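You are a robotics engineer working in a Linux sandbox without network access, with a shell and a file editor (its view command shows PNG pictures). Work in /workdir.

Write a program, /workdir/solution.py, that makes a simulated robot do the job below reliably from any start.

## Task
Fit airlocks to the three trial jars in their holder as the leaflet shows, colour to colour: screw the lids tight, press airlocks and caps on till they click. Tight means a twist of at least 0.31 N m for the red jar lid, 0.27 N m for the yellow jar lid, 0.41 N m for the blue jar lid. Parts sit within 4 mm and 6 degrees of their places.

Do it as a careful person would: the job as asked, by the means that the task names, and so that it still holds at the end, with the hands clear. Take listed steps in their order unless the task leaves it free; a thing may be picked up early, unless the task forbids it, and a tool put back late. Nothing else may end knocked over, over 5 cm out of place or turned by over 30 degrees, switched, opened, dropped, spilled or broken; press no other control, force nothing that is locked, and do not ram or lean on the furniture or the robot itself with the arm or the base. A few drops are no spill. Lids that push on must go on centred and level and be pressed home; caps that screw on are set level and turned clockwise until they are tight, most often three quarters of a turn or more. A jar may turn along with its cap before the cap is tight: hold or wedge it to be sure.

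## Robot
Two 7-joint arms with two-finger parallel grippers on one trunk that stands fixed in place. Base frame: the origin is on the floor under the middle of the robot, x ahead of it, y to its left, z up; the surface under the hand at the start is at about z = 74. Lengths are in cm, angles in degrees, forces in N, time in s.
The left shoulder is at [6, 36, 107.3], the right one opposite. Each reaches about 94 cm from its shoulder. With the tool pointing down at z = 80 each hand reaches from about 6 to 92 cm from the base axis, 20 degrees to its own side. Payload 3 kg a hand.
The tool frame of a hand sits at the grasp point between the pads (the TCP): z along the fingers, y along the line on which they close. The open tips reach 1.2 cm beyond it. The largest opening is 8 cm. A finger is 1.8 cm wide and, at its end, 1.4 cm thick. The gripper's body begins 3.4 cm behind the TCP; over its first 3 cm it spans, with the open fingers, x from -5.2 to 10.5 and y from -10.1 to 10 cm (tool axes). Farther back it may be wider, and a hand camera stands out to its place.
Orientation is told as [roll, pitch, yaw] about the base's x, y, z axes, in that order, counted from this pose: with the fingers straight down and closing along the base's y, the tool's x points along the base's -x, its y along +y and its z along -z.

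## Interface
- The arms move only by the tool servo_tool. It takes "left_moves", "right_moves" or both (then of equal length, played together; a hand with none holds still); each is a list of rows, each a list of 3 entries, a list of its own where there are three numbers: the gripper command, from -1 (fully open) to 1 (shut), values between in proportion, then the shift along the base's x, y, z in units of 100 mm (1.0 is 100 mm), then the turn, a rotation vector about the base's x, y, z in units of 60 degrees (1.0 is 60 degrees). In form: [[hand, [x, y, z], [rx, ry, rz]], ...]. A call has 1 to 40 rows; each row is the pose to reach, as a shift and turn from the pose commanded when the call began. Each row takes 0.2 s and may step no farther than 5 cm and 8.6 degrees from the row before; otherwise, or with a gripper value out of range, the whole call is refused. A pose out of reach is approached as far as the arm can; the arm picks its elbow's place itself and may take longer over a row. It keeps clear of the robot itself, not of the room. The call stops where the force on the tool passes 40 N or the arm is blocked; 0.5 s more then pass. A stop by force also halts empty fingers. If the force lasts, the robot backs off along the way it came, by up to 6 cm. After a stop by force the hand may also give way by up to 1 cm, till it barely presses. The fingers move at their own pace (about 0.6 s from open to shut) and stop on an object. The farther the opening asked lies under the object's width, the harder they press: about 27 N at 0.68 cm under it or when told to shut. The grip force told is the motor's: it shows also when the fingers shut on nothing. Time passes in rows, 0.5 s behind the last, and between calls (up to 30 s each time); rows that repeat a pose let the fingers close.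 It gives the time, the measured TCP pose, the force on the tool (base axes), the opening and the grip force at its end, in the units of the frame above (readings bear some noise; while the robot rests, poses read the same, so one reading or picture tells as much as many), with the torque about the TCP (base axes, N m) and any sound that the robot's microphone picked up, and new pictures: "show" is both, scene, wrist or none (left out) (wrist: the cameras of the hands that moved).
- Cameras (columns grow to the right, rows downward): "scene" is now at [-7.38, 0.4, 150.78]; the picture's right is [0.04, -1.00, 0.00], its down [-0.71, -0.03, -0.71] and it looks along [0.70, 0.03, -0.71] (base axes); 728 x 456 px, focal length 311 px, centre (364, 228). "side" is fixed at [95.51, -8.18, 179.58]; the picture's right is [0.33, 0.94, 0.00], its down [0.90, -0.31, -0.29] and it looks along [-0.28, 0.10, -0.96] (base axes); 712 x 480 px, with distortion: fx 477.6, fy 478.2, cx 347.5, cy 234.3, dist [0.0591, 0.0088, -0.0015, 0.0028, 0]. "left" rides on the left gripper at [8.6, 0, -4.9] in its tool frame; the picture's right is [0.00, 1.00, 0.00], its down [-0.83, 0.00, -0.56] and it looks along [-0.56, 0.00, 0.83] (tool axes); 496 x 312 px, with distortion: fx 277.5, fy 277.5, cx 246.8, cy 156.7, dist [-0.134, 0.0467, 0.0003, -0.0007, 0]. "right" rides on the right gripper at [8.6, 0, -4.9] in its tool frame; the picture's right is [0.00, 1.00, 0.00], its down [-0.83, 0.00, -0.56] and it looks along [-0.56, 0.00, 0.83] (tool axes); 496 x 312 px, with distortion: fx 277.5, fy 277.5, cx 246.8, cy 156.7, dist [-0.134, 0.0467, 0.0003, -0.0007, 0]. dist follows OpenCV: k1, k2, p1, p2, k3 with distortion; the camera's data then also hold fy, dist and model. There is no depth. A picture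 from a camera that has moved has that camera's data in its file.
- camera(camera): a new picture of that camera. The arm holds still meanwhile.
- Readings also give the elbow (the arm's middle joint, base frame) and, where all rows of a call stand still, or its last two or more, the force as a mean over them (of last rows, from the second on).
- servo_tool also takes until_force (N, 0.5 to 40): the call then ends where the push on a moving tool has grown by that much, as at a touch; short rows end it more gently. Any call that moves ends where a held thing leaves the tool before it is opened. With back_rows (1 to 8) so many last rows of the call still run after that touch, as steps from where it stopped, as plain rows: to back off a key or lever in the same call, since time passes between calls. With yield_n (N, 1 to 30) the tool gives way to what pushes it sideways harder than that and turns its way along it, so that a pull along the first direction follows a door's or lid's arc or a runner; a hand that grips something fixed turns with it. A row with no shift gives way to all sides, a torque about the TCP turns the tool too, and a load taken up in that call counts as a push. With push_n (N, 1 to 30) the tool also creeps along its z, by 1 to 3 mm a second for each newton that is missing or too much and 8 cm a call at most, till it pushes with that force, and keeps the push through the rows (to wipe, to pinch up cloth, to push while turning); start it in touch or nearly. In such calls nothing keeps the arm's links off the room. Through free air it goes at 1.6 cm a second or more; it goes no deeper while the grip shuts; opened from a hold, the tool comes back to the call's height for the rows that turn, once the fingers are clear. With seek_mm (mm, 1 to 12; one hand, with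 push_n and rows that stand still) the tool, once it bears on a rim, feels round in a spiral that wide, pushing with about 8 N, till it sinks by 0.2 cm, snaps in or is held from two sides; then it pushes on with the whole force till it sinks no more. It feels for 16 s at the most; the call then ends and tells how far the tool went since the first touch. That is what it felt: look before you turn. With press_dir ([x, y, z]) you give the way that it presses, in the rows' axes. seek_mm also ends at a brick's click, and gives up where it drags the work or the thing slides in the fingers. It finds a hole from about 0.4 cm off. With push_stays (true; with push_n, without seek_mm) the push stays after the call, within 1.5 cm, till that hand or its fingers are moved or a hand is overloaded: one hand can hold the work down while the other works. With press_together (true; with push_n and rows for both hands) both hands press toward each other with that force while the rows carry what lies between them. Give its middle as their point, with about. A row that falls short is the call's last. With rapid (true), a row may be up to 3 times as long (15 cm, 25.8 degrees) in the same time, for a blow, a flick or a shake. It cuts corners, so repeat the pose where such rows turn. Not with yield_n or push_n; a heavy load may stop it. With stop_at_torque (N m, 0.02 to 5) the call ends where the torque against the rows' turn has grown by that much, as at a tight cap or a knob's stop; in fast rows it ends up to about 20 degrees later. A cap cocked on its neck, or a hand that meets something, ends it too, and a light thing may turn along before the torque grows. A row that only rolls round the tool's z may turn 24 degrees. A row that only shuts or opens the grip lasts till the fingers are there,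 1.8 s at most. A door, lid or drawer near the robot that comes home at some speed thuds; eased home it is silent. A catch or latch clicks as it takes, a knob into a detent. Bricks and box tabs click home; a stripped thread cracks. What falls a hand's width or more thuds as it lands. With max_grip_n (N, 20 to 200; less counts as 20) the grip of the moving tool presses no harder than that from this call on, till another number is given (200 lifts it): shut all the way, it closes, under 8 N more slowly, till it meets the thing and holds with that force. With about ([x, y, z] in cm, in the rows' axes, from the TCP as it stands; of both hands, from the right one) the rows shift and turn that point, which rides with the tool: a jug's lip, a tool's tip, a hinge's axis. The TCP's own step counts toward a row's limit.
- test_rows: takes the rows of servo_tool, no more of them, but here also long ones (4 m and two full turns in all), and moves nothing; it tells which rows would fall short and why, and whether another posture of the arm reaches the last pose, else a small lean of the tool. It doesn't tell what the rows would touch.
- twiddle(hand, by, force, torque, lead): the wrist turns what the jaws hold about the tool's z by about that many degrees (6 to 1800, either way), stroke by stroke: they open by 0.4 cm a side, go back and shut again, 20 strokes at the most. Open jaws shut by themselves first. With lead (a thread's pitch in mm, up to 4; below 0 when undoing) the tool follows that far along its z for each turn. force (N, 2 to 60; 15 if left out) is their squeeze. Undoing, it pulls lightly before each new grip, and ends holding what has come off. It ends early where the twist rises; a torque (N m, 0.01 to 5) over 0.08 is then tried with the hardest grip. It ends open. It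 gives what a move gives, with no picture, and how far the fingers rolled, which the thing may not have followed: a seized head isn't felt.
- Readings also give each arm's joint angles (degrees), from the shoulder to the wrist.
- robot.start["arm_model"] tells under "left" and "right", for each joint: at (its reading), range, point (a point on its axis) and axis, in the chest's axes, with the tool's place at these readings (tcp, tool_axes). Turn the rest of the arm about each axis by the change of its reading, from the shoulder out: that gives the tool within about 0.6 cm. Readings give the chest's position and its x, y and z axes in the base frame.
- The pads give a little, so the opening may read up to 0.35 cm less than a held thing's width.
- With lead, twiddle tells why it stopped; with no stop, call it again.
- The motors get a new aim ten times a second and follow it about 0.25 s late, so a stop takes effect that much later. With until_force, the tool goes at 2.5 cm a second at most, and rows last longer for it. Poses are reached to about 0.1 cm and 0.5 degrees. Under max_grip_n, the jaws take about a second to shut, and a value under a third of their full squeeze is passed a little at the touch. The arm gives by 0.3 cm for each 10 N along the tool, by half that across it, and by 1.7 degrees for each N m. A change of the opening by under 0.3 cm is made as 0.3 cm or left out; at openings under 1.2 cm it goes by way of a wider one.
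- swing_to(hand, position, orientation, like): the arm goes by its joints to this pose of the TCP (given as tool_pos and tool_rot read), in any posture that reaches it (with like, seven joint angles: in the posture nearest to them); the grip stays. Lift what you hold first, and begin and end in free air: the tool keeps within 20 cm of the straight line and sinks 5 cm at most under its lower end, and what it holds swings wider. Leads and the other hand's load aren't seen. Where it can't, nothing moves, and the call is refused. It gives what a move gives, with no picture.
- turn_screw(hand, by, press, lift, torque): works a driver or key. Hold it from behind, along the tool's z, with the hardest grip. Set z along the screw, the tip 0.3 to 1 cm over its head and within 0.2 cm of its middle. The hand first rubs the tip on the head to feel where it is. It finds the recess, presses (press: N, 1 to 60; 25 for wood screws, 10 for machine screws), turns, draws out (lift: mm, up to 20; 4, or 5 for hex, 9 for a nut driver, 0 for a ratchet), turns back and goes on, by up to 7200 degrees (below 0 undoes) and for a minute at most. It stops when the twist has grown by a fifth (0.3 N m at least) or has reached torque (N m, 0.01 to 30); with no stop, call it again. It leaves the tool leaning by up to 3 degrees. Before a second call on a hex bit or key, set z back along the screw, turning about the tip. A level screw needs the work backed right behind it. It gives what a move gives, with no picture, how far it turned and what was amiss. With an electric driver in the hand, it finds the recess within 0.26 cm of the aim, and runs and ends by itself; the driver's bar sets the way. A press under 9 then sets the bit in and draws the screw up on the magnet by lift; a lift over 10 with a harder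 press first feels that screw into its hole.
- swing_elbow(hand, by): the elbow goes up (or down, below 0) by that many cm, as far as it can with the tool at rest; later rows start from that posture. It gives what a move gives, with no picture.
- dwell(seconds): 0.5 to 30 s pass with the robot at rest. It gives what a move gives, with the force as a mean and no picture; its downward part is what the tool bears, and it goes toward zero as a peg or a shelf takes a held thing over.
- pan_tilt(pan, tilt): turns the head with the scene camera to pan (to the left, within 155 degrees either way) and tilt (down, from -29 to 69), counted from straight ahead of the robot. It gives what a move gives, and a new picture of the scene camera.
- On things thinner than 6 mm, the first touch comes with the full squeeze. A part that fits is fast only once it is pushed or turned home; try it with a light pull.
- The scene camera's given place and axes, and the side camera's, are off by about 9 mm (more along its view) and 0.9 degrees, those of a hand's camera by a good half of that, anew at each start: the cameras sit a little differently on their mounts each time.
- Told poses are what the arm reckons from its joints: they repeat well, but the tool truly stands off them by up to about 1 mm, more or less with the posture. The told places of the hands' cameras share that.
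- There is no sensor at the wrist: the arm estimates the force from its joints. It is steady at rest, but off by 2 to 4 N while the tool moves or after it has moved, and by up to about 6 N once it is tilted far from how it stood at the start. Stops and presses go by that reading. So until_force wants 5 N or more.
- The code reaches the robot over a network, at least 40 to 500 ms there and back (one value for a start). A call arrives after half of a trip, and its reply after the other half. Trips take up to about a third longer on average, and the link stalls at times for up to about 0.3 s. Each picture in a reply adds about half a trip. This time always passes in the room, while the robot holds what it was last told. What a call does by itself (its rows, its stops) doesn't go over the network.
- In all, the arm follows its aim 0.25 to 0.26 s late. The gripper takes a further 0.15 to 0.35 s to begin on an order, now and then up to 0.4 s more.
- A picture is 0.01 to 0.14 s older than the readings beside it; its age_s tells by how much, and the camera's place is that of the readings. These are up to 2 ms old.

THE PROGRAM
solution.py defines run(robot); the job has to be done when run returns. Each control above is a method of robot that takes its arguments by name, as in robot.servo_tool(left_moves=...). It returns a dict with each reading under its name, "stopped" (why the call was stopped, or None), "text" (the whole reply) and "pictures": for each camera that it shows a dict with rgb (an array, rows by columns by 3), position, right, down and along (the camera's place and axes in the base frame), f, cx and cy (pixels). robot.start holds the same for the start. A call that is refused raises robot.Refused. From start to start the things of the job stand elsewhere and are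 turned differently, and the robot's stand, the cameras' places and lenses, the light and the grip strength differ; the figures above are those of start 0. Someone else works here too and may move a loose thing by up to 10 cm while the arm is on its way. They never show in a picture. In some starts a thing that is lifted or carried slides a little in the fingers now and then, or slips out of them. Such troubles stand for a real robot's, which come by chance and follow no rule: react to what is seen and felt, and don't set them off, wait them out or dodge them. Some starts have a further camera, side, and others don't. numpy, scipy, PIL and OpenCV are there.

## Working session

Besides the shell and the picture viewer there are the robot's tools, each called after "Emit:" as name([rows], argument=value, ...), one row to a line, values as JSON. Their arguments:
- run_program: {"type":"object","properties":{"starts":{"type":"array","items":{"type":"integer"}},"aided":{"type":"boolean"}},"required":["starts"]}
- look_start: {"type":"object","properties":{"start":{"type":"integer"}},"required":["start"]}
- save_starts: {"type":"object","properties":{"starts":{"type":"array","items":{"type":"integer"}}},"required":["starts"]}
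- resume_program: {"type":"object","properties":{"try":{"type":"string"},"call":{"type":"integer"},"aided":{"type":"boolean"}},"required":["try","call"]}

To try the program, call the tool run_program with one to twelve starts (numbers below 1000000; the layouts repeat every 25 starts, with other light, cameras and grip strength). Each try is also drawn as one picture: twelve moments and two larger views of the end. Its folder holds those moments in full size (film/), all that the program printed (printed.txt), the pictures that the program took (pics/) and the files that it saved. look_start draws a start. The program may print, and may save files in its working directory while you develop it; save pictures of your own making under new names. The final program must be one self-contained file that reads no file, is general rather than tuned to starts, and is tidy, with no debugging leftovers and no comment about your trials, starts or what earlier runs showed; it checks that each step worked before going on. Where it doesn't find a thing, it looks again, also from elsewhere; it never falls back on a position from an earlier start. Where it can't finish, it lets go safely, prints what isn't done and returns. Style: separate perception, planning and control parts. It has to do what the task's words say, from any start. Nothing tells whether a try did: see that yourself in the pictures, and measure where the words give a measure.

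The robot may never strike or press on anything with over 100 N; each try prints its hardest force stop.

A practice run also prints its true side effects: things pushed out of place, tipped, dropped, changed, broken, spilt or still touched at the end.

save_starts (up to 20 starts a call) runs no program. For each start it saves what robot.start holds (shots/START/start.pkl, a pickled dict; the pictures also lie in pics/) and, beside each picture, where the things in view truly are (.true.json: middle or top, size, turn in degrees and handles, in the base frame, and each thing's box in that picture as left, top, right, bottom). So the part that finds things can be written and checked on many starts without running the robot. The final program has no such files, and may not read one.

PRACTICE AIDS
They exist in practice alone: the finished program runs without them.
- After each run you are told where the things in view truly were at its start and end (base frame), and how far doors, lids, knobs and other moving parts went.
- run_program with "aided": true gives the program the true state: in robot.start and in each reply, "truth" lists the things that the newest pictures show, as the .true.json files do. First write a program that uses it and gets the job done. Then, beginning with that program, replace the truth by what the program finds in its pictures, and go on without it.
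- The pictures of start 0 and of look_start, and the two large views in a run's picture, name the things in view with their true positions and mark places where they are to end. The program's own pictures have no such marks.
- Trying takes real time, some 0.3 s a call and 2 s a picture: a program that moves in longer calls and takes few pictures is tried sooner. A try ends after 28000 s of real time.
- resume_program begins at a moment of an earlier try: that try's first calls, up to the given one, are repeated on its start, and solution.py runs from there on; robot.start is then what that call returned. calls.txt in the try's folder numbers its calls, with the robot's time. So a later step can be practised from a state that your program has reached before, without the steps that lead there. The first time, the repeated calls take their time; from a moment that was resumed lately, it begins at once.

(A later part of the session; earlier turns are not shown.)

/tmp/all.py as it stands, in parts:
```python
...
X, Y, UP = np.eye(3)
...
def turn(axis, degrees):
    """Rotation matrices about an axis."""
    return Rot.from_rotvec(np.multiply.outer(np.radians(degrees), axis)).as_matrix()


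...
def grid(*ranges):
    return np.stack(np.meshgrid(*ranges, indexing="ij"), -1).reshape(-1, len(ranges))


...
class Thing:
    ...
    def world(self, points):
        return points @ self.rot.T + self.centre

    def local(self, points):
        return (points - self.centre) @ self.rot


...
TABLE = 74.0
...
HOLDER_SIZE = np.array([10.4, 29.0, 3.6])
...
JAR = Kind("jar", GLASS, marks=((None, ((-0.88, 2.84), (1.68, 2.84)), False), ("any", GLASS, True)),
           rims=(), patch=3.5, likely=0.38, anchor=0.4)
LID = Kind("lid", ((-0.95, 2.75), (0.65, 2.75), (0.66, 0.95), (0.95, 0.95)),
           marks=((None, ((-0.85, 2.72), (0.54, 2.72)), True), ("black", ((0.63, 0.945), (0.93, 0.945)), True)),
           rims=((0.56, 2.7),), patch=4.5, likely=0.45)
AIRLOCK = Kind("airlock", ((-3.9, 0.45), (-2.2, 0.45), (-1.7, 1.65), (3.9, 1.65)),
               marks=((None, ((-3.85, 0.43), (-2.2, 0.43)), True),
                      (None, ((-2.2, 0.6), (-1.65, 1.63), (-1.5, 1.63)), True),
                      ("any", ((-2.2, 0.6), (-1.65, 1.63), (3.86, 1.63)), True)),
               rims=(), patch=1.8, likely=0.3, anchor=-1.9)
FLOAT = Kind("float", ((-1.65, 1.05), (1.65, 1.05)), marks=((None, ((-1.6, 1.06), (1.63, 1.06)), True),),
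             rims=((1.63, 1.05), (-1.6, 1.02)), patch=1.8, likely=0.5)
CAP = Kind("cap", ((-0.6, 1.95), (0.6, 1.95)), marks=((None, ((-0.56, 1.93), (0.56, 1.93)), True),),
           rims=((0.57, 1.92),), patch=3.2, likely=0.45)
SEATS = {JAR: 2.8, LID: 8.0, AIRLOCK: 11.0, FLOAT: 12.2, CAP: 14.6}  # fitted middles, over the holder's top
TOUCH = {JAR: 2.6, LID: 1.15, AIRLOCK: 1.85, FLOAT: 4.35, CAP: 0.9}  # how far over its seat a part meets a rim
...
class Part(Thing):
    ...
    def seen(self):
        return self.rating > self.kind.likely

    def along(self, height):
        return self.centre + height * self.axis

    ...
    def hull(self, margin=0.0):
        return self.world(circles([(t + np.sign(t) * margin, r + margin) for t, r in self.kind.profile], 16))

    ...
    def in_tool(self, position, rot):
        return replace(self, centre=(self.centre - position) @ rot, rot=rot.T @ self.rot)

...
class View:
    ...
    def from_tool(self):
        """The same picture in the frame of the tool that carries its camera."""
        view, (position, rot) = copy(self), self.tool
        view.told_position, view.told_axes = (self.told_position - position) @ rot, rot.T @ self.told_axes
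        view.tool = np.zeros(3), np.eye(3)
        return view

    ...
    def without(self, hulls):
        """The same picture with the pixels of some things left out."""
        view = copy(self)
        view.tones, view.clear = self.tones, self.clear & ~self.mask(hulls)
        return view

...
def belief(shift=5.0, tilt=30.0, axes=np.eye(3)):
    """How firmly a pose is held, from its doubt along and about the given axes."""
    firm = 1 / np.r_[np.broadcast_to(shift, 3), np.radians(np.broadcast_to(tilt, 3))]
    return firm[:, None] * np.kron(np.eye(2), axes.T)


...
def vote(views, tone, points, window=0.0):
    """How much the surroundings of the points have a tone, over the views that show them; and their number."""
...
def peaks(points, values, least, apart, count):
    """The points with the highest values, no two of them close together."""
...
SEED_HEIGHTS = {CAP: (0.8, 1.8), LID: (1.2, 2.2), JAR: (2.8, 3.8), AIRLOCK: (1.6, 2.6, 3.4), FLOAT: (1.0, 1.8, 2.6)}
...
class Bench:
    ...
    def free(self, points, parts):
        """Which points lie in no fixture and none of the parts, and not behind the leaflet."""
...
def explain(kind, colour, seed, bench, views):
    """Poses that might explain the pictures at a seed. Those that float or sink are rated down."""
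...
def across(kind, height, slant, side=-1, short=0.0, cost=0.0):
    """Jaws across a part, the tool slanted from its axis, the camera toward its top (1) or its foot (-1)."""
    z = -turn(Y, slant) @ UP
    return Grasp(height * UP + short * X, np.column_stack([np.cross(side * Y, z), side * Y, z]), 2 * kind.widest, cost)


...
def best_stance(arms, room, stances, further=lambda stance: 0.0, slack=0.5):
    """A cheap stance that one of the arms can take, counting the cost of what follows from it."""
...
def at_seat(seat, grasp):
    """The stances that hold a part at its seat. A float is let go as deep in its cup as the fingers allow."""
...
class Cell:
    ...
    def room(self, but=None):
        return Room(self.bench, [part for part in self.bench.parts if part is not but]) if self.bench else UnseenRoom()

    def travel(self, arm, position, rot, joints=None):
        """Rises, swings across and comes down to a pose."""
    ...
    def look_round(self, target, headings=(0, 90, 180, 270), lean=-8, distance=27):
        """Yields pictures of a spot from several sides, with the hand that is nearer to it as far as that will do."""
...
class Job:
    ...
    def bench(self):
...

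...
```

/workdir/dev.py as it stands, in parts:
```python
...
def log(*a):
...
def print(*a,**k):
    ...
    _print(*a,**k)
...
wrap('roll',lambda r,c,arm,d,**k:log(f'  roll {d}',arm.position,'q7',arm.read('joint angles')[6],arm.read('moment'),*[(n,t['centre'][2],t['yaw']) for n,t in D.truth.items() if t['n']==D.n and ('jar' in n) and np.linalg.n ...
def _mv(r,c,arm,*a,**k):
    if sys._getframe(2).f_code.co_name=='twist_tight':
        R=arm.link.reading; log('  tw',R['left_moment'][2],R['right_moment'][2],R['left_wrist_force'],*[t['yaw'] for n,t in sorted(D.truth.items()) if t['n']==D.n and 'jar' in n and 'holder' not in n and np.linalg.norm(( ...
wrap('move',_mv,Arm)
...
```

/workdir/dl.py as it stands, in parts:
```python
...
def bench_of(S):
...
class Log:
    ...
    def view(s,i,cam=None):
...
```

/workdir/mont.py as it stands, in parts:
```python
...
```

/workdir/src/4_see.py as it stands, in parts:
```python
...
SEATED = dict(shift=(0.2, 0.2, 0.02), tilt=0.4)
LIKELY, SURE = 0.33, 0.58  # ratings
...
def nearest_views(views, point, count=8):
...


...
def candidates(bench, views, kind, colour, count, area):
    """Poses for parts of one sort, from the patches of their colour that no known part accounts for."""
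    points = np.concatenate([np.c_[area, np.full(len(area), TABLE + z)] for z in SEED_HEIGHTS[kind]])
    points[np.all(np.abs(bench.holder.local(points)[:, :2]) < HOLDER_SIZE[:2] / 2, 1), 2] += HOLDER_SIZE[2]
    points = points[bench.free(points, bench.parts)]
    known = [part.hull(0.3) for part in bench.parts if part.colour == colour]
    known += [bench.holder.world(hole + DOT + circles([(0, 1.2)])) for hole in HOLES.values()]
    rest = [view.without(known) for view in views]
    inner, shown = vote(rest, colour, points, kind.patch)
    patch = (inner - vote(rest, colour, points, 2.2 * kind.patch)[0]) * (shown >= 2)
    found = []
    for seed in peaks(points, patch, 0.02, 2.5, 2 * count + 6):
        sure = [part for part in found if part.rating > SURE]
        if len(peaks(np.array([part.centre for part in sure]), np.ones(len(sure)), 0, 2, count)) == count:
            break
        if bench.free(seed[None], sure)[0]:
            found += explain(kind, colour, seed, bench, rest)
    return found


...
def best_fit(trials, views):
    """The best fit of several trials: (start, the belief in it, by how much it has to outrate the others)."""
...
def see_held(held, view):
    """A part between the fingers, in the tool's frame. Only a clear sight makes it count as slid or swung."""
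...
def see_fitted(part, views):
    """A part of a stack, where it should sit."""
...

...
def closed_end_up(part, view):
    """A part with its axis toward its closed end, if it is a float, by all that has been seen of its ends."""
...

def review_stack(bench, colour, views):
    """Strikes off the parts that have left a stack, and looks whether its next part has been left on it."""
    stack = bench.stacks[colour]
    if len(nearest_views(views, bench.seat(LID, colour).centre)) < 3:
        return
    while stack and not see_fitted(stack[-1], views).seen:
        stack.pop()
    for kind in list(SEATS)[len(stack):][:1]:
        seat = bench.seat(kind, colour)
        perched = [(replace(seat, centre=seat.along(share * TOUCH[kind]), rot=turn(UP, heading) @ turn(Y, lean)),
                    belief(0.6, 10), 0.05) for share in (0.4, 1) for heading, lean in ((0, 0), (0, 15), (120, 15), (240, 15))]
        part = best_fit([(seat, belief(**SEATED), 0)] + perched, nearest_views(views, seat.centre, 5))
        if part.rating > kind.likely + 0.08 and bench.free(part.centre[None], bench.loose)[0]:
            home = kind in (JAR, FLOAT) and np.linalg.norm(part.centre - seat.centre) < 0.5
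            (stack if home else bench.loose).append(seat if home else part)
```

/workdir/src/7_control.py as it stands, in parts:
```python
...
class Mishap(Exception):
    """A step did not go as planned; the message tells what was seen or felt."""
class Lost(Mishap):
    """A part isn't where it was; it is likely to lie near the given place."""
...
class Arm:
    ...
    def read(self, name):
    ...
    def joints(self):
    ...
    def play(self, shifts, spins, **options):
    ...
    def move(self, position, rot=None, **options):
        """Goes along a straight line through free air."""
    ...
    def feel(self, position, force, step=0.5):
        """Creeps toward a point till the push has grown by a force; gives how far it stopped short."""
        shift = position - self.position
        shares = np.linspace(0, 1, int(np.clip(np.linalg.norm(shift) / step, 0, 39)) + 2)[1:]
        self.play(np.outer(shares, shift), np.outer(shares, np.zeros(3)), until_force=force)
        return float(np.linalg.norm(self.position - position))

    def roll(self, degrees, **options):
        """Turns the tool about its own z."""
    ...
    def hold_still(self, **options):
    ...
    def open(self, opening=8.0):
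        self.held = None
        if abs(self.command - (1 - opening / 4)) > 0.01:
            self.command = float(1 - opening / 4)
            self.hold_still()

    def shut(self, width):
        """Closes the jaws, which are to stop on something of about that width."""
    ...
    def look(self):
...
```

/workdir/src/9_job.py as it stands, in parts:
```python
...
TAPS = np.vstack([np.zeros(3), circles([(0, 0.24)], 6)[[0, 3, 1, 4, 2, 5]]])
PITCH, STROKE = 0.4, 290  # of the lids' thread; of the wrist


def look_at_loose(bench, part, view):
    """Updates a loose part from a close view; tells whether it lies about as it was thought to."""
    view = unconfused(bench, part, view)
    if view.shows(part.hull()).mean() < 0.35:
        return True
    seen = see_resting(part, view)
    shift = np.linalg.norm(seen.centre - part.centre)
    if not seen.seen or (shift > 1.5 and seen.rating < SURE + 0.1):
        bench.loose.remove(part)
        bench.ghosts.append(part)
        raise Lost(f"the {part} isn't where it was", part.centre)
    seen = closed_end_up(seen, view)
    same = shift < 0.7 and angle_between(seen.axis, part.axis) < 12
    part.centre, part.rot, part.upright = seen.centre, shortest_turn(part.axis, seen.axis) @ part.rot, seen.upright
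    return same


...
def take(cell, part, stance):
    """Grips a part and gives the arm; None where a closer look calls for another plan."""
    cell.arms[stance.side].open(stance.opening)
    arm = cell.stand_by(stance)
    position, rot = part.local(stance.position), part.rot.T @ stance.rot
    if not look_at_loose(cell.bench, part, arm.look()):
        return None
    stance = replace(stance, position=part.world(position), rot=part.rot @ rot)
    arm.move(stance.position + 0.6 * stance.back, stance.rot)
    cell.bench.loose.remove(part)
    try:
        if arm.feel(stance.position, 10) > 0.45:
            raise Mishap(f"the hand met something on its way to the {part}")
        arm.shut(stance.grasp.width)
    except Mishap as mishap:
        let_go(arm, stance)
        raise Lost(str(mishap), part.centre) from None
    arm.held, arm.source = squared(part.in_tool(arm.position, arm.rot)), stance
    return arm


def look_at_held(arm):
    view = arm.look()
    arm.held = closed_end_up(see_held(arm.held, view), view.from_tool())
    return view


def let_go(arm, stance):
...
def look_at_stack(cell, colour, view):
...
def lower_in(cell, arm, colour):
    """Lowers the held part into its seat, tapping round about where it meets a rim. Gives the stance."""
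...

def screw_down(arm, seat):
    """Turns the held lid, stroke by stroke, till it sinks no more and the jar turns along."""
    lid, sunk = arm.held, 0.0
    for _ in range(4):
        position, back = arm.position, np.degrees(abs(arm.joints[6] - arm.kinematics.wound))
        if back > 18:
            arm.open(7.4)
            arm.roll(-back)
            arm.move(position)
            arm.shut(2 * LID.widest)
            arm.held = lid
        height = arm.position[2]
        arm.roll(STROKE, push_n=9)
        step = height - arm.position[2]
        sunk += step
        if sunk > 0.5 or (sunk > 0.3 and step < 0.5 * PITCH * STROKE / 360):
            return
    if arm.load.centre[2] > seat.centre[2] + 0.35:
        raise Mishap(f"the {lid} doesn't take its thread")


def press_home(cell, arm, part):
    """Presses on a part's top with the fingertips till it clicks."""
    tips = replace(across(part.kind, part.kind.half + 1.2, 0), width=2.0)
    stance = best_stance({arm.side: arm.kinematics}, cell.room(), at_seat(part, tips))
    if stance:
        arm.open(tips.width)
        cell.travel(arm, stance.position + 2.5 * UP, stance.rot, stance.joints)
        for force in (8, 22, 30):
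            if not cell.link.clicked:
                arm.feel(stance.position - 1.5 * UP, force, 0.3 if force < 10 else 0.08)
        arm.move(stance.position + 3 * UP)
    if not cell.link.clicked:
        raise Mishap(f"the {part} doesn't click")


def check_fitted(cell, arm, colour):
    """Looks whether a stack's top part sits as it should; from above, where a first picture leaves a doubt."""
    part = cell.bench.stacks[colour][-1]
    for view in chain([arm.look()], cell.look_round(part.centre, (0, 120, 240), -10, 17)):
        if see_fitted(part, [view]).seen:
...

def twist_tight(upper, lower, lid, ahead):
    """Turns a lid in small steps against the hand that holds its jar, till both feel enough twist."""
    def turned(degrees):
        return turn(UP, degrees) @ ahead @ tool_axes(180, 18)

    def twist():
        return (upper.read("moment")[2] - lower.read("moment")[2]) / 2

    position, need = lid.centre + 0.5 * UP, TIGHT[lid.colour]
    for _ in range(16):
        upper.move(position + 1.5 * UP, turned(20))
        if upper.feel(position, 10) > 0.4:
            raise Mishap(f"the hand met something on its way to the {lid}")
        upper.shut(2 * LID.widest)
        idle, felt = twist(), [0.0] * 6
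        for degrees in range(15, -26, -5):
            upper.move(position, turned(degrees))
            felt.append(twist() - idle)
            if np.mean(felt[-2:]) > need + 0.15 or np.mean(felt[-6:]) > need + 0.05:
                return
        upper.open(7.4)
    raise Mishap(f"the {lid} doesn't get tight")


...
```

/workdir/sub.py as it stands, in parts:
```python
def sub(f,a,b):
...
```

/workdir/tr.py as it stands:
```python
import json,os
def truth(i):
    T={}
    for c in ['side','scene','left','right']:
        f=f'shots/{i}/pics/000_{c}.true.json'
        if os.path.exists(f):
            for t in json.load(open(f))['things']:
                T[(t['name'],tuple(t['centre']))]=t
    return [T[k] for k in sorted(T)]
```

```bash
cd /workdir && export OMP_NUM_THREADS=1 && cp -r src src_021 && cat sub.py t21.py && cat > t26.py <<'E'
from dl import *
L=Log('021_start119'); S=[s for s in L.states if s['n']<=500][-1]; B=bench_of(S); B.loose=[p for p in B.loose if p.kind is CAP]
for rng in (range(75,93),[*range(75,93),*range(94,118)],range(121,139)):
    views=[L.view(i) for i in rng]
    area = B.holder.world(grid(np.arange(-34, 38, 0.6), np.arange(-66, 66, 0.6), [0]))[:, :2]
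    kind,colour=FLOAT,'white'; bench=B
    points = np.concatenate([np.c_[area, np.full(len(area), TABLE + z)] for z in SEED_HEIGHTS[kind]])
    points[np.all(np.abs(bench.holder.local(points)[:, :2]) < HOLDER_SIZE[:2] / 2, 1), 2] += HOLDER_SIZE[2]
    points = points[bench.free(points, bench.parts)]
    known = [part.hull(0.3) for part in bench.parts if part.colour == colour]
    rest = [view.without(known) for view in views]
    inner, shown = vote(rest, colour, points, kind.patch)
    patch = (inner - vote(rest, colour, points, 2.2 * kind.patch)[0]) * (shown >= 2)
    for seed in peaks(points, patch, 0.02, 2.5, 16):
        k=np.argmin(np.linalg.norm(points-seed,axis=1))
        print(seed,round(patch[k],3),shown[k],[round(p.rating,2) for p in explain(kind,colour,seed,bench,rest)])
    print()
E
python3 t26.py
```

```text
def sub(f,a,b):
    f='/workdir/src/'+f if not f.startswith('/') else f
    s=open(f).read(); assert s.count(a)==1,(f,a[:60],s.count(a)); open(f,'w').write(s.replace(a,b))
from dl import *
import json,time
from tr import truth
def scene_view(run):
    f=sorted(glob.glob(f'runs/{run}/pics/*scene*.png'))[1]; d=json.load(open(f[:-3]+'json')); d['rgb']=cv2.imread(f)[:,:,::-1].copy(); return View(d,Camera())
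for run in sys.argv[1:]:
    L=Log(run); cams={s:Camera() for s in SIDES}; V=[L.view(i,cams[L.views[i]['side']]) for i in range(18)]; t0=time.time()
    h=find_fixture([scene_view(run)],'wood',HOLDER_SIZE,76.8,grid(np.arange(35,95),np.arange(-45,45)),upright_rots(-90,90,10),8)
    calibrate(h,V); B=find_fixtures(V,h)
    if not B:
        area=h.centre+grid(np.arange(-25,45),np.arange(-50,50),[0]); area=area[np.any(np.abs(h.local(area))>HOLDER_SIZE/2+3,1),:2]
        F=[find_fixture(V,"wood",RACK_SIZE,TABLE+2.2,area,upright_rots(-90,90,10),2.5),find_fixture(V,"white",LEAFLET_SIZE,TABLE+13.05,area,upright_rots(-45,45,5)@turn(Y,LEAFLET_LEAN),15),find_mat(V,h)]
        print(run,'NO BENCH',[t and (round(t.rating,2),h.local(t.centre),bearing(t.rot[:,0])) for t in F]); continue
    W=[(k,'white' if k is FLOAT else c) for k in SEATS for c in COLOURS]
    P=find_parts(B,V,W,h.world(grid(np.arange(-34,38,.6),np.arange(-66,66,.6),[0]))[:,:2]); v=V[0]; v.truth=truth(int(run.split('start')[1])%25)
    bad=[f'{p} r{p.rating:.2f} {p.centre} e{np.linalg.norm(p.centre-t["centre"]):.1f} t{angle_between(p.axis,UP):.0f}/{t["tilt"]}' for p in P for t in[tru(v,p)] if t and (np.linalg.norm(p.centre-t['centre'])>.4 or p.rating<p.kind.likely+.1)]
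    print(run,f'{time.time()-t0:.0f}s',[round(t.rating,2) for t in(h,B.mat,B.rack,B.leaflet)],len(P),bad,flush=True)
[ 67.57 -36.49  75.  ] 0.318 4.0 [0.34, 0.45, np.float64(0.31)]
[81.35 10.31 75.8 ] 0.315 13.0 [0.24, 0.45, np.float64(0.38)]
[ 56.17 -37.1   75.  ] 0.314 2.0 [0.4, 0.51, np.float64(0.39)]
[81.34 25.31 75.8 ] 0.3 12.0 [0.32, 0.42, np.float64(0.34)]
[ 81.36 -13.69  75.8 ] 0.296 8.0 [0.28, 0.41, np.float64(0.34)]
[81.34 19.31 75.8 ] 0.282 14.0 [0.26, 0.46, np.float64(0.37)]
[81.35  7.31 75.8 ] 0.272 15.0 [0.24, 0.47, np.float64(0.4)]
[81.34 13.31 75.8 ] 0.268 13.0 [0.25, 0.44, np.float64(0.41)]
[81.34 22.31 75.8 ] 0.261 14.0 [0.22, 0.41, np.float64(0.36)]
[ 67.56 -17.29  76.6 ] 0.245 11.0 [0.9, 0.56, np.float64(0.87)]
[81.34 16.31 75.8 ] 0.232 14.0 [0.31, 0.44, np.float64(0.3)]
[ 81.36 -10.09  75.8 ] 0.227 11.0 [0.11, 0.36, np.float64(0.26)]
[ 67.56 -23.89  76.6 ] 0.221 8.0 [0.82, 0.42, np.float64(0.79)]
[ 68.18 -56.29  75.  ] 0.213 2.0 [0.13, 0.25, np.float64(0.41)]
[81.35 -5.29 75.8 ] 0.209 13.0 [0.17, 0.37, np.float64(0.32)]
[ 71.78 -49.09  75.  ] 0.195 4.0 [0.17, 0.29, np.float64(0.13)]

[81.35 10.31 75.8 ] 0.304 18.0 [0.27, 0.42, np.float64(0.33)]
[81.34 25.91 75.8 ] 0.283 16.0 [0.36, 0.45, np.float64(0.36)]
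[ 67.57 -36.49  75.  ] 0.275 9.0 [0.29, 0.37, 0.26]
[ 81.36 -13.69  75.8 ] 0.271 13.0 [0.26, 0.4, np.float64(0.3)]
[81.34 18.71 75.8 ] 0.269 19.0 [0.27, 0.41, np.float64(0.36)]
[81.34 12.71 76.6 ] 0.267 18.0 [0.22, 0.4, np.float64(0.18)]
[81.35  7.31 75.8 ] 0.264 20.0 [0.26, 0.4, np.float64(0.34)]
[81.34 21.71 75.8 ] 0.262 19.0 [0.28, 0.37, np.float64(0.18)]
[81.34 15.11 75.8 ] 0.234 18.0 [0.33, 0.4, np.float64(0.33)]
[ 56.17 -37.1   75.  ] 0.227 8.0 [0.3, 0.43, np.float64(0.43)]
[ 66.96 -23.89  76.6 ] 0.225 16.0 [0.82, 0.32, np.float64(0.78)]
[ 67.56 -17.29  76.6 ] 0.214 20.0 [0.83, 0.39, np.float64(0.8)]
[81.36 -8.89 75.8 ] 0.212 17.0 [0.14, 0.29, np.float64(0.24)]
[ 72.37 -43.09  76.6 ] 0.204 8.0 [0.26, 0.33, np.float64(0.39)]
[81.35 -4.09 75.8 ] 0.202 19.0 [0.25, 0.33, np.float64(0.3)]
[81.35  4.31 75.8 ] 0.184 20.0 [0.21, 0.36, np.float64(0.3)]

[81.34 25.91 75.8 ] 0.331 9.0 [0.34, 0.46, np.float64(0.39)]
[ 67.56 -23.89  76.6 ] 0.31 8.0 [0.87, 0.51, np.float64(0.83)]
[ 81.36 -13.09  75.8 ] 0.29 13.0 [0.27, 0.42, np.float64(0.31)]
[81.35 10.31 75.8 ] 0.29 14.0 [0.27, 0.41, np.float64(0.41)]
[81.34 19.31 75.8 ] 0.286 10.0 [0.27, 0.43, np.float64(0.42)]
[81.34 12.71 76.6 ] 0.28 13.0 [0.24, 0.45, np.float64(0.43)]
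[81.34 21.71 76.6 ] 0.267 8.0 [0.21, 0.48, np.float64(0.41)]
[81.35  6.71 75.8 ] 0.245 16.0 [0.24, 0.42, np.float64(0.33)]
[ 56.17 -37.1   75.  ] 0.242 2.0 [0.28, 0.52, np.float64(0.38)]
[ 67.57 -35.89  75.  ] 0.228 3.0 [0.27, 0.49, 0.26]
[81.35 -1.09 75.8 ] 0.213 13.0 [0.24, 0.34, 0.27]
[ 72.37 -43.09  76.6 ] 0.202 4.0 [0.31, 0.37, np.float64(0.42)]
[81.35  3.71 75.8 ] 0.201 15.0 [0.22, 0.35, 0.27]
[ 81.36 -10.09  75.8 ] 0.201 11.0 [0.1, 0.29, np.float64(0.24)]
[81.34 15.11 75.8 ] 0.196 12.0 [0.3, 0.4, np.float64(0.32)]
[81.35 -4.69 75.8 ] 0.195 12.0 [0.23, 0.38, np.float64(0.32)]
```

```bash
cd /workdir && cat > /tmp/e.py <<'E'
import sys; sys.path.insert(0,'/workdir')
from sub import sub
sub('4_see.py','peaks(points, patch, 0.02, 2.5, 2 * count + 6)','peaks(points, patch, 0.02, 2.5, 30 if kind is FLOAT else 8)')
# review
s=open('/workdir/src/4_see.py').read(); i=s.index('def review_stack')
s=s[:i]+'''def review_stack(bench, colour, views):
    """Strikes off a stack's lid or jar if it has gone, and looks whether its next part has been left on it."""
    stack = bench.stacks[colour]
    if len(nearest_views(views, bench.seat(LID, colour).centre)) < 3:
        return
    while stack and see_fitted(stack[:2][-1], views).rating < 0.3:
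        del stack[len(stack[:2]) - 1:]
    for kind in list(SEATS)[len(stack):][:1]:
        seat, leans = bench.seat(kind, colour), ((0, 0), (0, 15), (120, 15), (240, 15))
        perched = [(replace(seat, centre=seat.along(share * TOUCH[kind]), rot=turn(UP, heading) @ turn(Y, lean)),
                    belief(0.6, 10), 0.05) for share in (0.4, 1) for heading, lean in leans]
        part = best_fit([(seat, belief(**SEATED), 0)] + perched, nearest_views(views, seat.centre, 5))
        if part.rating > kind.likely + 0.04 and bench.free(part.centre[None], bench.loose)[0]:
            home = kind in (JAR, FLOAT) and np.linalg.norm(part.centre - seat.centre) < 0.5
            (stack if home else bench.loose).append(seat if home else part)
'''
open('/workdir/src/4_see.py','w').write(s)
# feel
sub('7_control.py','''        self.play(np.outer(shares, shift), np.outer(shares, np.zeros(3)), until_force=force)
        return float(np.linalg.norm(self.position - position))''','''        reply = self.play(np.outer(shares, shift), np.outer(shares, np.zeros(3)), until_force=force)
        short = position - self.position
        if not reply["stopped"] and np.linalg.norm(short) > 0.25:  # it still pushes, if with less than that force
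            self.play(-short[None], np.zeros((1, 3)))
        return float(np.linalg.norm(short))''')
sub('7_control.py','''        self.hold_still()
        self.width = self.opening
        if not -0.65 < self.width - width < 0.45:''','''        stopped = self.hold_still()["stopped"]
        self.width = self.opening
        if stopped or not -0.65 < self.width - width < 0.45:''')
sub('9_job.py','''def look_at_loose(bench, part, view):''','''def look_at_loose(bench, part, view, trust=0.0):''')
sub('9_job.py','''    if not seen.seen or (shift > 1.5 and seen.rating < SURE + 0.1):''','''    if seen.rating < (SURE + 0.1 * (shift > 2.5) if shift > 1.5 else part.kind.likely * (1 - trust * (shift < 0.4))):''')
sub('9_job.py','look_at_loose(cell.bench, part, arm.look()):\n        return None','look_at_loose(cell.bench, part, arm.look(), trust=0.2):\n        return None')
sub('9_job.py','''    view = arm.look()
    arm.held = closed_end_up(see_held(arm.held, view), view.from_tool())
    return view''','''    view = arm.look()
    arm.held = see_held(arm.held, view)
    if arm.held.upright < 0.3:  # the hand's shadow makes this view the less telling one
        arm.held = closed_end_up(arm.held, view.from_tool())
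    return view''')
s=open('/workdir/src/9_job.py').read()
i,j=s.index('def screw_down'),s.index('def twist_tight')
s=s[:i]+'''def screw_down(arm, seat):
    """Turns the held lid down its thread in two strokes, with a new grip wherever the old one won't do."""
    for _ in range(2):
        back = np.degrees(abs(arm.joints[6] - arm.kinematics.wound))
        if back > 18 or np.linalg.norm(arm.held.centre[:2]) > 0.35:
            arm.open(7.4)
            arm.roll(-back)
            arm.move(seat.centre + 0.8 * UP)
            arm.shut(2 * LID.widest)
            arm.held = replace(seat, centre=arm.position - 0.45 * UP).in_tool(arm.position, arm.rot)
        arm.roll(STROKE, push_n=9)


def press_home(cell, arm, part):
    """Presses on a part's top with the fingertips till it clicks, or bears the full push at its place."""
    tips = replace(across(part.kind, part.kind.half + 1.2, 0), width=2.0)
    stance = best_stance({arm.side: arm.kinematics}, cell.room(), at_seat(part, tips))
    if not stance:
        raise Mishap(f"the {part} can't be pressed home")
    arm.open(tips.width)
    cell.travel(arm, stance.position + 2.5 * UP, stance.rot, stance.joints)
    for force, step in ((8, 0.3), (22, 0.08), (30, 0.08)):
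        if not cell.link.clicked:
            short = arm.feel(stance.position - 2 * UP, force, step)
    arm.move(stance.position + 3 * UP)
    if not cell.link.clicked and abs(short - 2) > 0.2:
        raise Lost(f"the {part} doesn't click", part.centre)


def check_fitted(cell, arm, colour):
    """Looks whether a stack's top part sits as it should; from above, where a first picture leaves a doubt."""
    part = cell.bench.stacks[colour][-1]
    for view in chain([arm.look()], cell.look_round(part.centre, (0, 120, 240), -10, 17)):
        if see_fitted(part, [view]).seen:
            return look_at_stack(cell, colour, view)
    cell.bench.stacks[colour].pop()
    raise Lost(f"the {part} isn't seen in its place", part.centre)


def fit_held(cell, arm, colour):
    """Fits the held part to a stack."""
    kind, cell.link.clicked = arm.held.kind, False
    stance = lower_in(cell, arm, colour)
    seat = cell.bench.seat(kind, colour)
    try:
        if kind is LID:
            screw_down(arm, seat)
        elif kind in (AIRLOCK, CAP) and not cell.link.clicked:
            arm.feel(arm.position - 1.6 * UP, 22, 0.08)
    finally:
        let_go(arm, stance)
    if kind in (AIRLOCK, CAP) and not cell.link.clicked:
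        press_home(cell, arm, seat)
    cell.bench.stacks[colour].append(seat)
    check_fitted(cell, arm, colour)


'''+s[j:]
s=s.replace('PITCH, STROKE = 0.4, 290  # of the lids\' thread; of the wrist','STROKE = 290  # of the wrist; two of them take a lid down its thread')
open('/workdir/src/9_job.py','w').write(s)
E
python3 /tmp/e.py; grep -n "PITCH" src/*.py; sed -n '/def screw_down/,/^def press_home/p' src_021/9_job.py | head -5; grep -h "roll 290" runs/021_*/dev.txt | sed -E 's/^[^]]*\] +//' | cut -c1-150 | head -24
```

```text
def screw_down(arm, seat):
    """Turns the held lid, stroke by stroke, till it sinks no more and the jar turns along."""
    lid, sunk = arm.held, 0.0
    for _ in range(4):
        position, back = arm.position, np.degrees(abs(arm.joints[6] - arm.kinematics.wound))
roll 290 [64.89 20.27 87.3 ] q7 -161.6 [0.16 0.09 0.18] ('red trial jar', 81.4, 117.0) ('red jar lid', 86.9, -44.0)
roll 290 [64.97 20.29 87.08] q7 -184.0 [0.11 0.06 0.04] ('red trial jar', 81.4, 71.0) ('red jar lid', 86.6, 27.0)
roll 290 [65.04 20.43 87.12] q7 -186.6 [0.1  0.06 0.15] ('red trial jar', 81.4, 145.0) ('red jar lid', 86.6, 97.0)
roll 290 [64.95 10.81 87.38] q7 -161.0 [-0.28  0.23  0.14] ('yellow trial jar', 81.4, 111.0) ('yellow jar lid', 86.9, 152.0) ('jar holder', 76.8, -90.
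roll 290 [65.03 10.78 87.16] q7 -183.7 [-0.08  0.01  0.18] ('yellow trial jar', 81.4, 55.0) ('yellow jar lid', 86.6, -137.0) ('jar holder', 76.8, -90.
roll 290 [65.01 10.75 87.19] q7 -186.3 [-0.07  0.44  0.19] ('yellow trial jar', 81.4, 137.0) ('yellow jar lid', 86.6, -65.0) ('jar holder', 76.8, -90.
roll 290 [64.94  1.32 87.21] q7 -162.3 [-0.15  0.15  0.27] ('blue trial jar', 81.4, 60.0) ('blue jar lid', 86.9, -162.0)
roll 290 [65.08  1.36 86.96] q7 -184.2 [ 0.07 -0.29  0.29] ('blue trial jar', 81.4, 10.0) ('blue jar lid', 86.6, -91.0)
roll 290 [65.04  1.31 87.09] q7 -186.2 [0.04 0.28 0.23] ('blue trial jar', 81.5, 85.0) ('blue jar lid', 86.7, -21.0)
roll 290 [64.72 10.47 87.26] q7 -160.5 [-0.17  0.19  0.06] ('red trial jar', 81.4, -146.0) ('red jar lid', 86.9, 68.0)
roll 290 [64.79 10.38 87.01] q7 -184.7 [-0.3   0.38  0.06] ('red trial jar', 81.4, 160.0) ('red jar lid', 86.6, 138.0)
roll 290 [64.75 -8.58 87.33] q7 -165.6 [ 0.13  0.39 -0.01] ('blue trial jar', 81.4, 23.0) ('blue jar lid', 86.8, -54.0)
roll 290 [64.85 -8.46 87.1 ] q7 -184.6 [ 0.29 -0.14  0.08] ('blue trial jar', 81.4, -34.0) ('blue jar lid', 86.6, 17.0)
roll 290 [64.91  0.86 87.38] q7 -161.7 [-0.11  0.16  0.06] ('yellow trial jar', 81.4, -141.0) ('yellow jar lid', 86.9, 135.0) ('jar holder', 76.8, -90
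roll 290 [64.93  0.75 87.11] q7 -184.0 [-0.09  0.31  0.09] ('yellow trial jar', 81.4, 169.0) ('yellow jar lid', 86.6, -155.0) ('jar holder', 76.8, -90
roll 290 [65.01 10.7  87.19] q7 -160.4 [-0.12 -0.08  0.07] ('red trial jar', 81.4, -158.0) ('red jar lid', 86.8, -56.0)
roll 290 [65.04 10.7  86.95] q7 -184.9 [-0.38  0.24  0.22] ('red trial jar', 81.4, 144.0) ('red jar lid', 86.6, 14.0)
roll 290 [64.86  0.91 87.27] q7 -161.9 [-0.12  0.14  0.06] ('yellow trial jar', 81.4, 100.0) ('yellow jar lid', 86.9, 144.0) ('jar holder', 76.8, -90.
roll 290 [65.01  0.96 86.98] q7 -184.3 [-0.26 -0.17 -0.07] ('yellow trial jar', 81.4, 64.0) ('yellow jar lid', 86.6, -146.0) ('jar holder', 76.8, -90.
roll 290 [64.75 -8.39 87.26] q7 -165.5 [ 0.25 -0.1  -0.06] ('blue trial jar', 81.4, -100.0) ('blue jar lid', 86.9, 94.0)
roll 290 [64.76 -8.42 86.91] q7 -184.8 [-0.25  0.07 -0.04] ('blue trial jar', 81.4, -124.0) ('blue jar lid', 86.6, 164.0)
roll 290 [64.83 -8.55 87.56] q7 -166.4 [0.03 0.07 0.12] ('blue trial jar', 81.4, -107.0) ('blue jar lid', 86.9, 88.0)
roll 290 [64.89 -8.62 87.45] q7 -184.4 [ 0.18 -0.13  0.09] ('blue trial jar', 81.4, -125.0) ('blue jar lid', 86.6, 158.0)
roll 290 [65.03 -8.56 87.6 ] q7 -186.1 [ 0.25 -0.09  0.03] ('blue trial jar', 81.4, -54.0) ('blue jar lid', 86.6, -133.0)
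```

```bash
cd /workdir && export OMP_NUM_THREADS=1 OPENBLAS_NUM_THREADS=1 && cat > /tmp/e.py <<'E'
import sys; sys.path.insert(0,'/workdir')
from sub import sub
sub('9_job.py','''    for _ in range(2):
        back = np''','''    centred = replace(arm.held, centre=0.45 * UP)
    for _ in range(2):
        back = np''')
sub('9_job.py','''            arm.held = replace(seat, centre=arm.position - 0.45 * UP).in_tool(arm.position, arm.rot)''','''            arm.held = centred''')
sub('/workdir/dev.py','''def _mv(r,c,arm,*a,**k):
''','''def _mv(r,c,arm,*a,**k):
    if np.linalg.norm(arm.position-a[0])>.4: log('  MOVE off',arm.position-a[0],sys._getframe(2).f_code.co_name,arm.read('wrist_force'))
''')
E
python3 /tmp/e.py; ./build.sh dev; cat mock.py | head -70; timeout 500 python3 mock.py 1 9 | tail -5
```

```text
2203 solution.py
"""kinematic dry run of the job on the true layouts: python3 mock.py sign i..."""
import sys,time,glob,pickle
src=''.join(open(f).read() for f in sorted(glob.glob('/workdir/src/*.py')))
open('/tmp/all.py','w').write(src); exec(compile(src,'/tmp/all.py','exec'))
np.set_printoptions(suppress=True,linewidth=200,precision=1)
from tr import truth
AX=pickle.load(open('axes.pkl','rb')); AX[7,'yellow airlock']=turn(UP,282)@X
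def scene(i,sign):
    T=truth(i); h=[t['centre'] for t in T if t['name']=='jar holder']
    if not h:
        c=[t['centre'] for t in T if t['name']=='straining cloth']; h=[np.array(c[0])+[-3,51.1,0]]
    h=np.array([h[0][0],h[0][1],76.8]); I=np.eye(3)
    B=Bench(Thing(None,h,I),Thing(None,h+[5,0,-2.3],I),Thing(None,h+[14,-25,-.6],I),Thing(None,h+[min(AX[i,'leaflet'][0],30),AX[i,'leaflet'][1],10.25],turn(Y,29.5)))
    for t in T:
        n=t['name']; k=FLOAT if 'float' in n else JAR if 'trial' in n else LID if 'lid' in n else CAP if 'cap' in n else AIRLOCK if n.endswith('airlock') else None
        if not k: continue
        c=np.array(t['centre']); tl=t['tilt']
        if tl==0: ax=UP
        elif (i,n) in AX: ax=AX[i,n]
        elif 80<=tl<=100: ax=turn(UP,t['yaw']+90*sign)@turn(Y,90 if tl==90 else tl)@UP
        else:
            A=[turn(UP,a)@turn(Y,tl)@UP for a in range(0,360,10)]; R=Room(B,[])
            ax=max(A,key=lambda a:R.gap(Part.at(k,'red',c,a).hull()[None],1)[0])
        B.loose.append(Part.at(k,n.split()[0],c,ax))
    return B
class Robot:
    class Refused(Exception): pass
    def __init__(s,i):
        s.start=pickle.load(open(f'shots/{i}/start.pkl','rb')); s.K={k:Kinematics(s.start,k) for k in SIDES}; s.r={k:v for k,v in s.start.items() if k!='pictures'}; s.n=0; s.notes=[]
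        s.q={k:np.radians(s.start[k+'_joint angles']) for k in SIDES}
    def out(s,k):
        p,R=s.K[k].forward(s.q[k])[:2]; s.n+=1
        with warnings.catch_warnings(action='ignore'): s.r.update({k+'_tool_pos':p[0],k+'_tool_rot':Rot.from_matrix(R[0]@TOOL_DOWN).as_euler('xyz',degrees=True),k+'_joint angles':np.degrees(s.q[k]),'stopped':None})
        return dict(s.r)
    def swing_to(s,hand,position,orientation,like): s.q[hand]=np.radians(like); return s.out(hand)
    def servo_tool(s,left_moves=None,right_moves=None,**o):
        k='left' if left_moves else 'right'; rows=left_moves or right_moves; K=s.K[k]; p,R=K.forward(s.q[k])[:2]
        assert len(rows)<=40; last=np.zeros((2,3))
        for g,d,r in rows:
            now=np.array([d,r]); a,b=np.linalg.norm(now-last,axis=1); assert a<=.5 and b<=(24 if a<1e-9 else 8.6)/60 and -1<=g<=1,(a,b); last=now
        for g,d,r in rows[len(rows)%3::3]+rows[-1:]:
            q,ok=K.track(s.q[k][None],p+np.array(d)*10,Rot.from_rotvec(np.array(r)*60,degrees=True).as_matrix()@R,5,False); s.q[k]=q[0]
        if not ok[0]: s.notes.append(f'short {k} {np.degrees(q[0]).round()} {sys._getframe(4).f_code.co_name}')
        if g<1: s.r[k+'_grip_width']=(1-g)*4
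        return s.out(k)
class V:
    def without(s,*a): return s
    def from_tool(s): return s
    def shows(s,p): return np.ones(3)
Arm.look=lambda s:V()
def _shut(s,w): s.command=1.; s.width=s.link.robot.r[s.side+'_grip_width']=s.link.reading[s.side+'_grip_width']=w
Arm.shut=_shut
see_resting=see_held=see_fitted=lambda p,*a:replace(p,rating=1,upright=1); unconfused=lambda b,p,v:v; closed_end_up=lambda p,v:p
follow_base=lambda *a:True
Link.clicked=property(lambda s:True,lambda s,v:0)
def screw_down(arm,seat): arm.roll(STROKE)
def twist_tight(upper,lower,lid,ahead):
    for a in(20,0,-25): upper.move(lid.centre+.5*UP,turn(UP,a)@ahead@tool_axes(180,18))
def main():
  sign=int(sys.argv[1])
  for i in map(int,sys.argv[2:]):
    R=Robot(i); J=Job(R); B=scene(i,sign); out=[]; t0=time.time(); tp=[0]
    def survey():
        if not J.cell.bench:
            n=len(J.cell.overview(B.holder,0)); J.cell.bench=B
            for p in B.loose:
                if p.kind is FLOAT and abs(p.axis[2])<.8: look_closer(J.cell,p)
            if n<18: out.append(f'views {n}')
    J.survey=survey; pl=J.plan
    def plan(k,c):
9 1 50s plan 44s calls 300 STAGE cap(13,11) 0.9 | STAGE airlock(18,-13) 1.6
```

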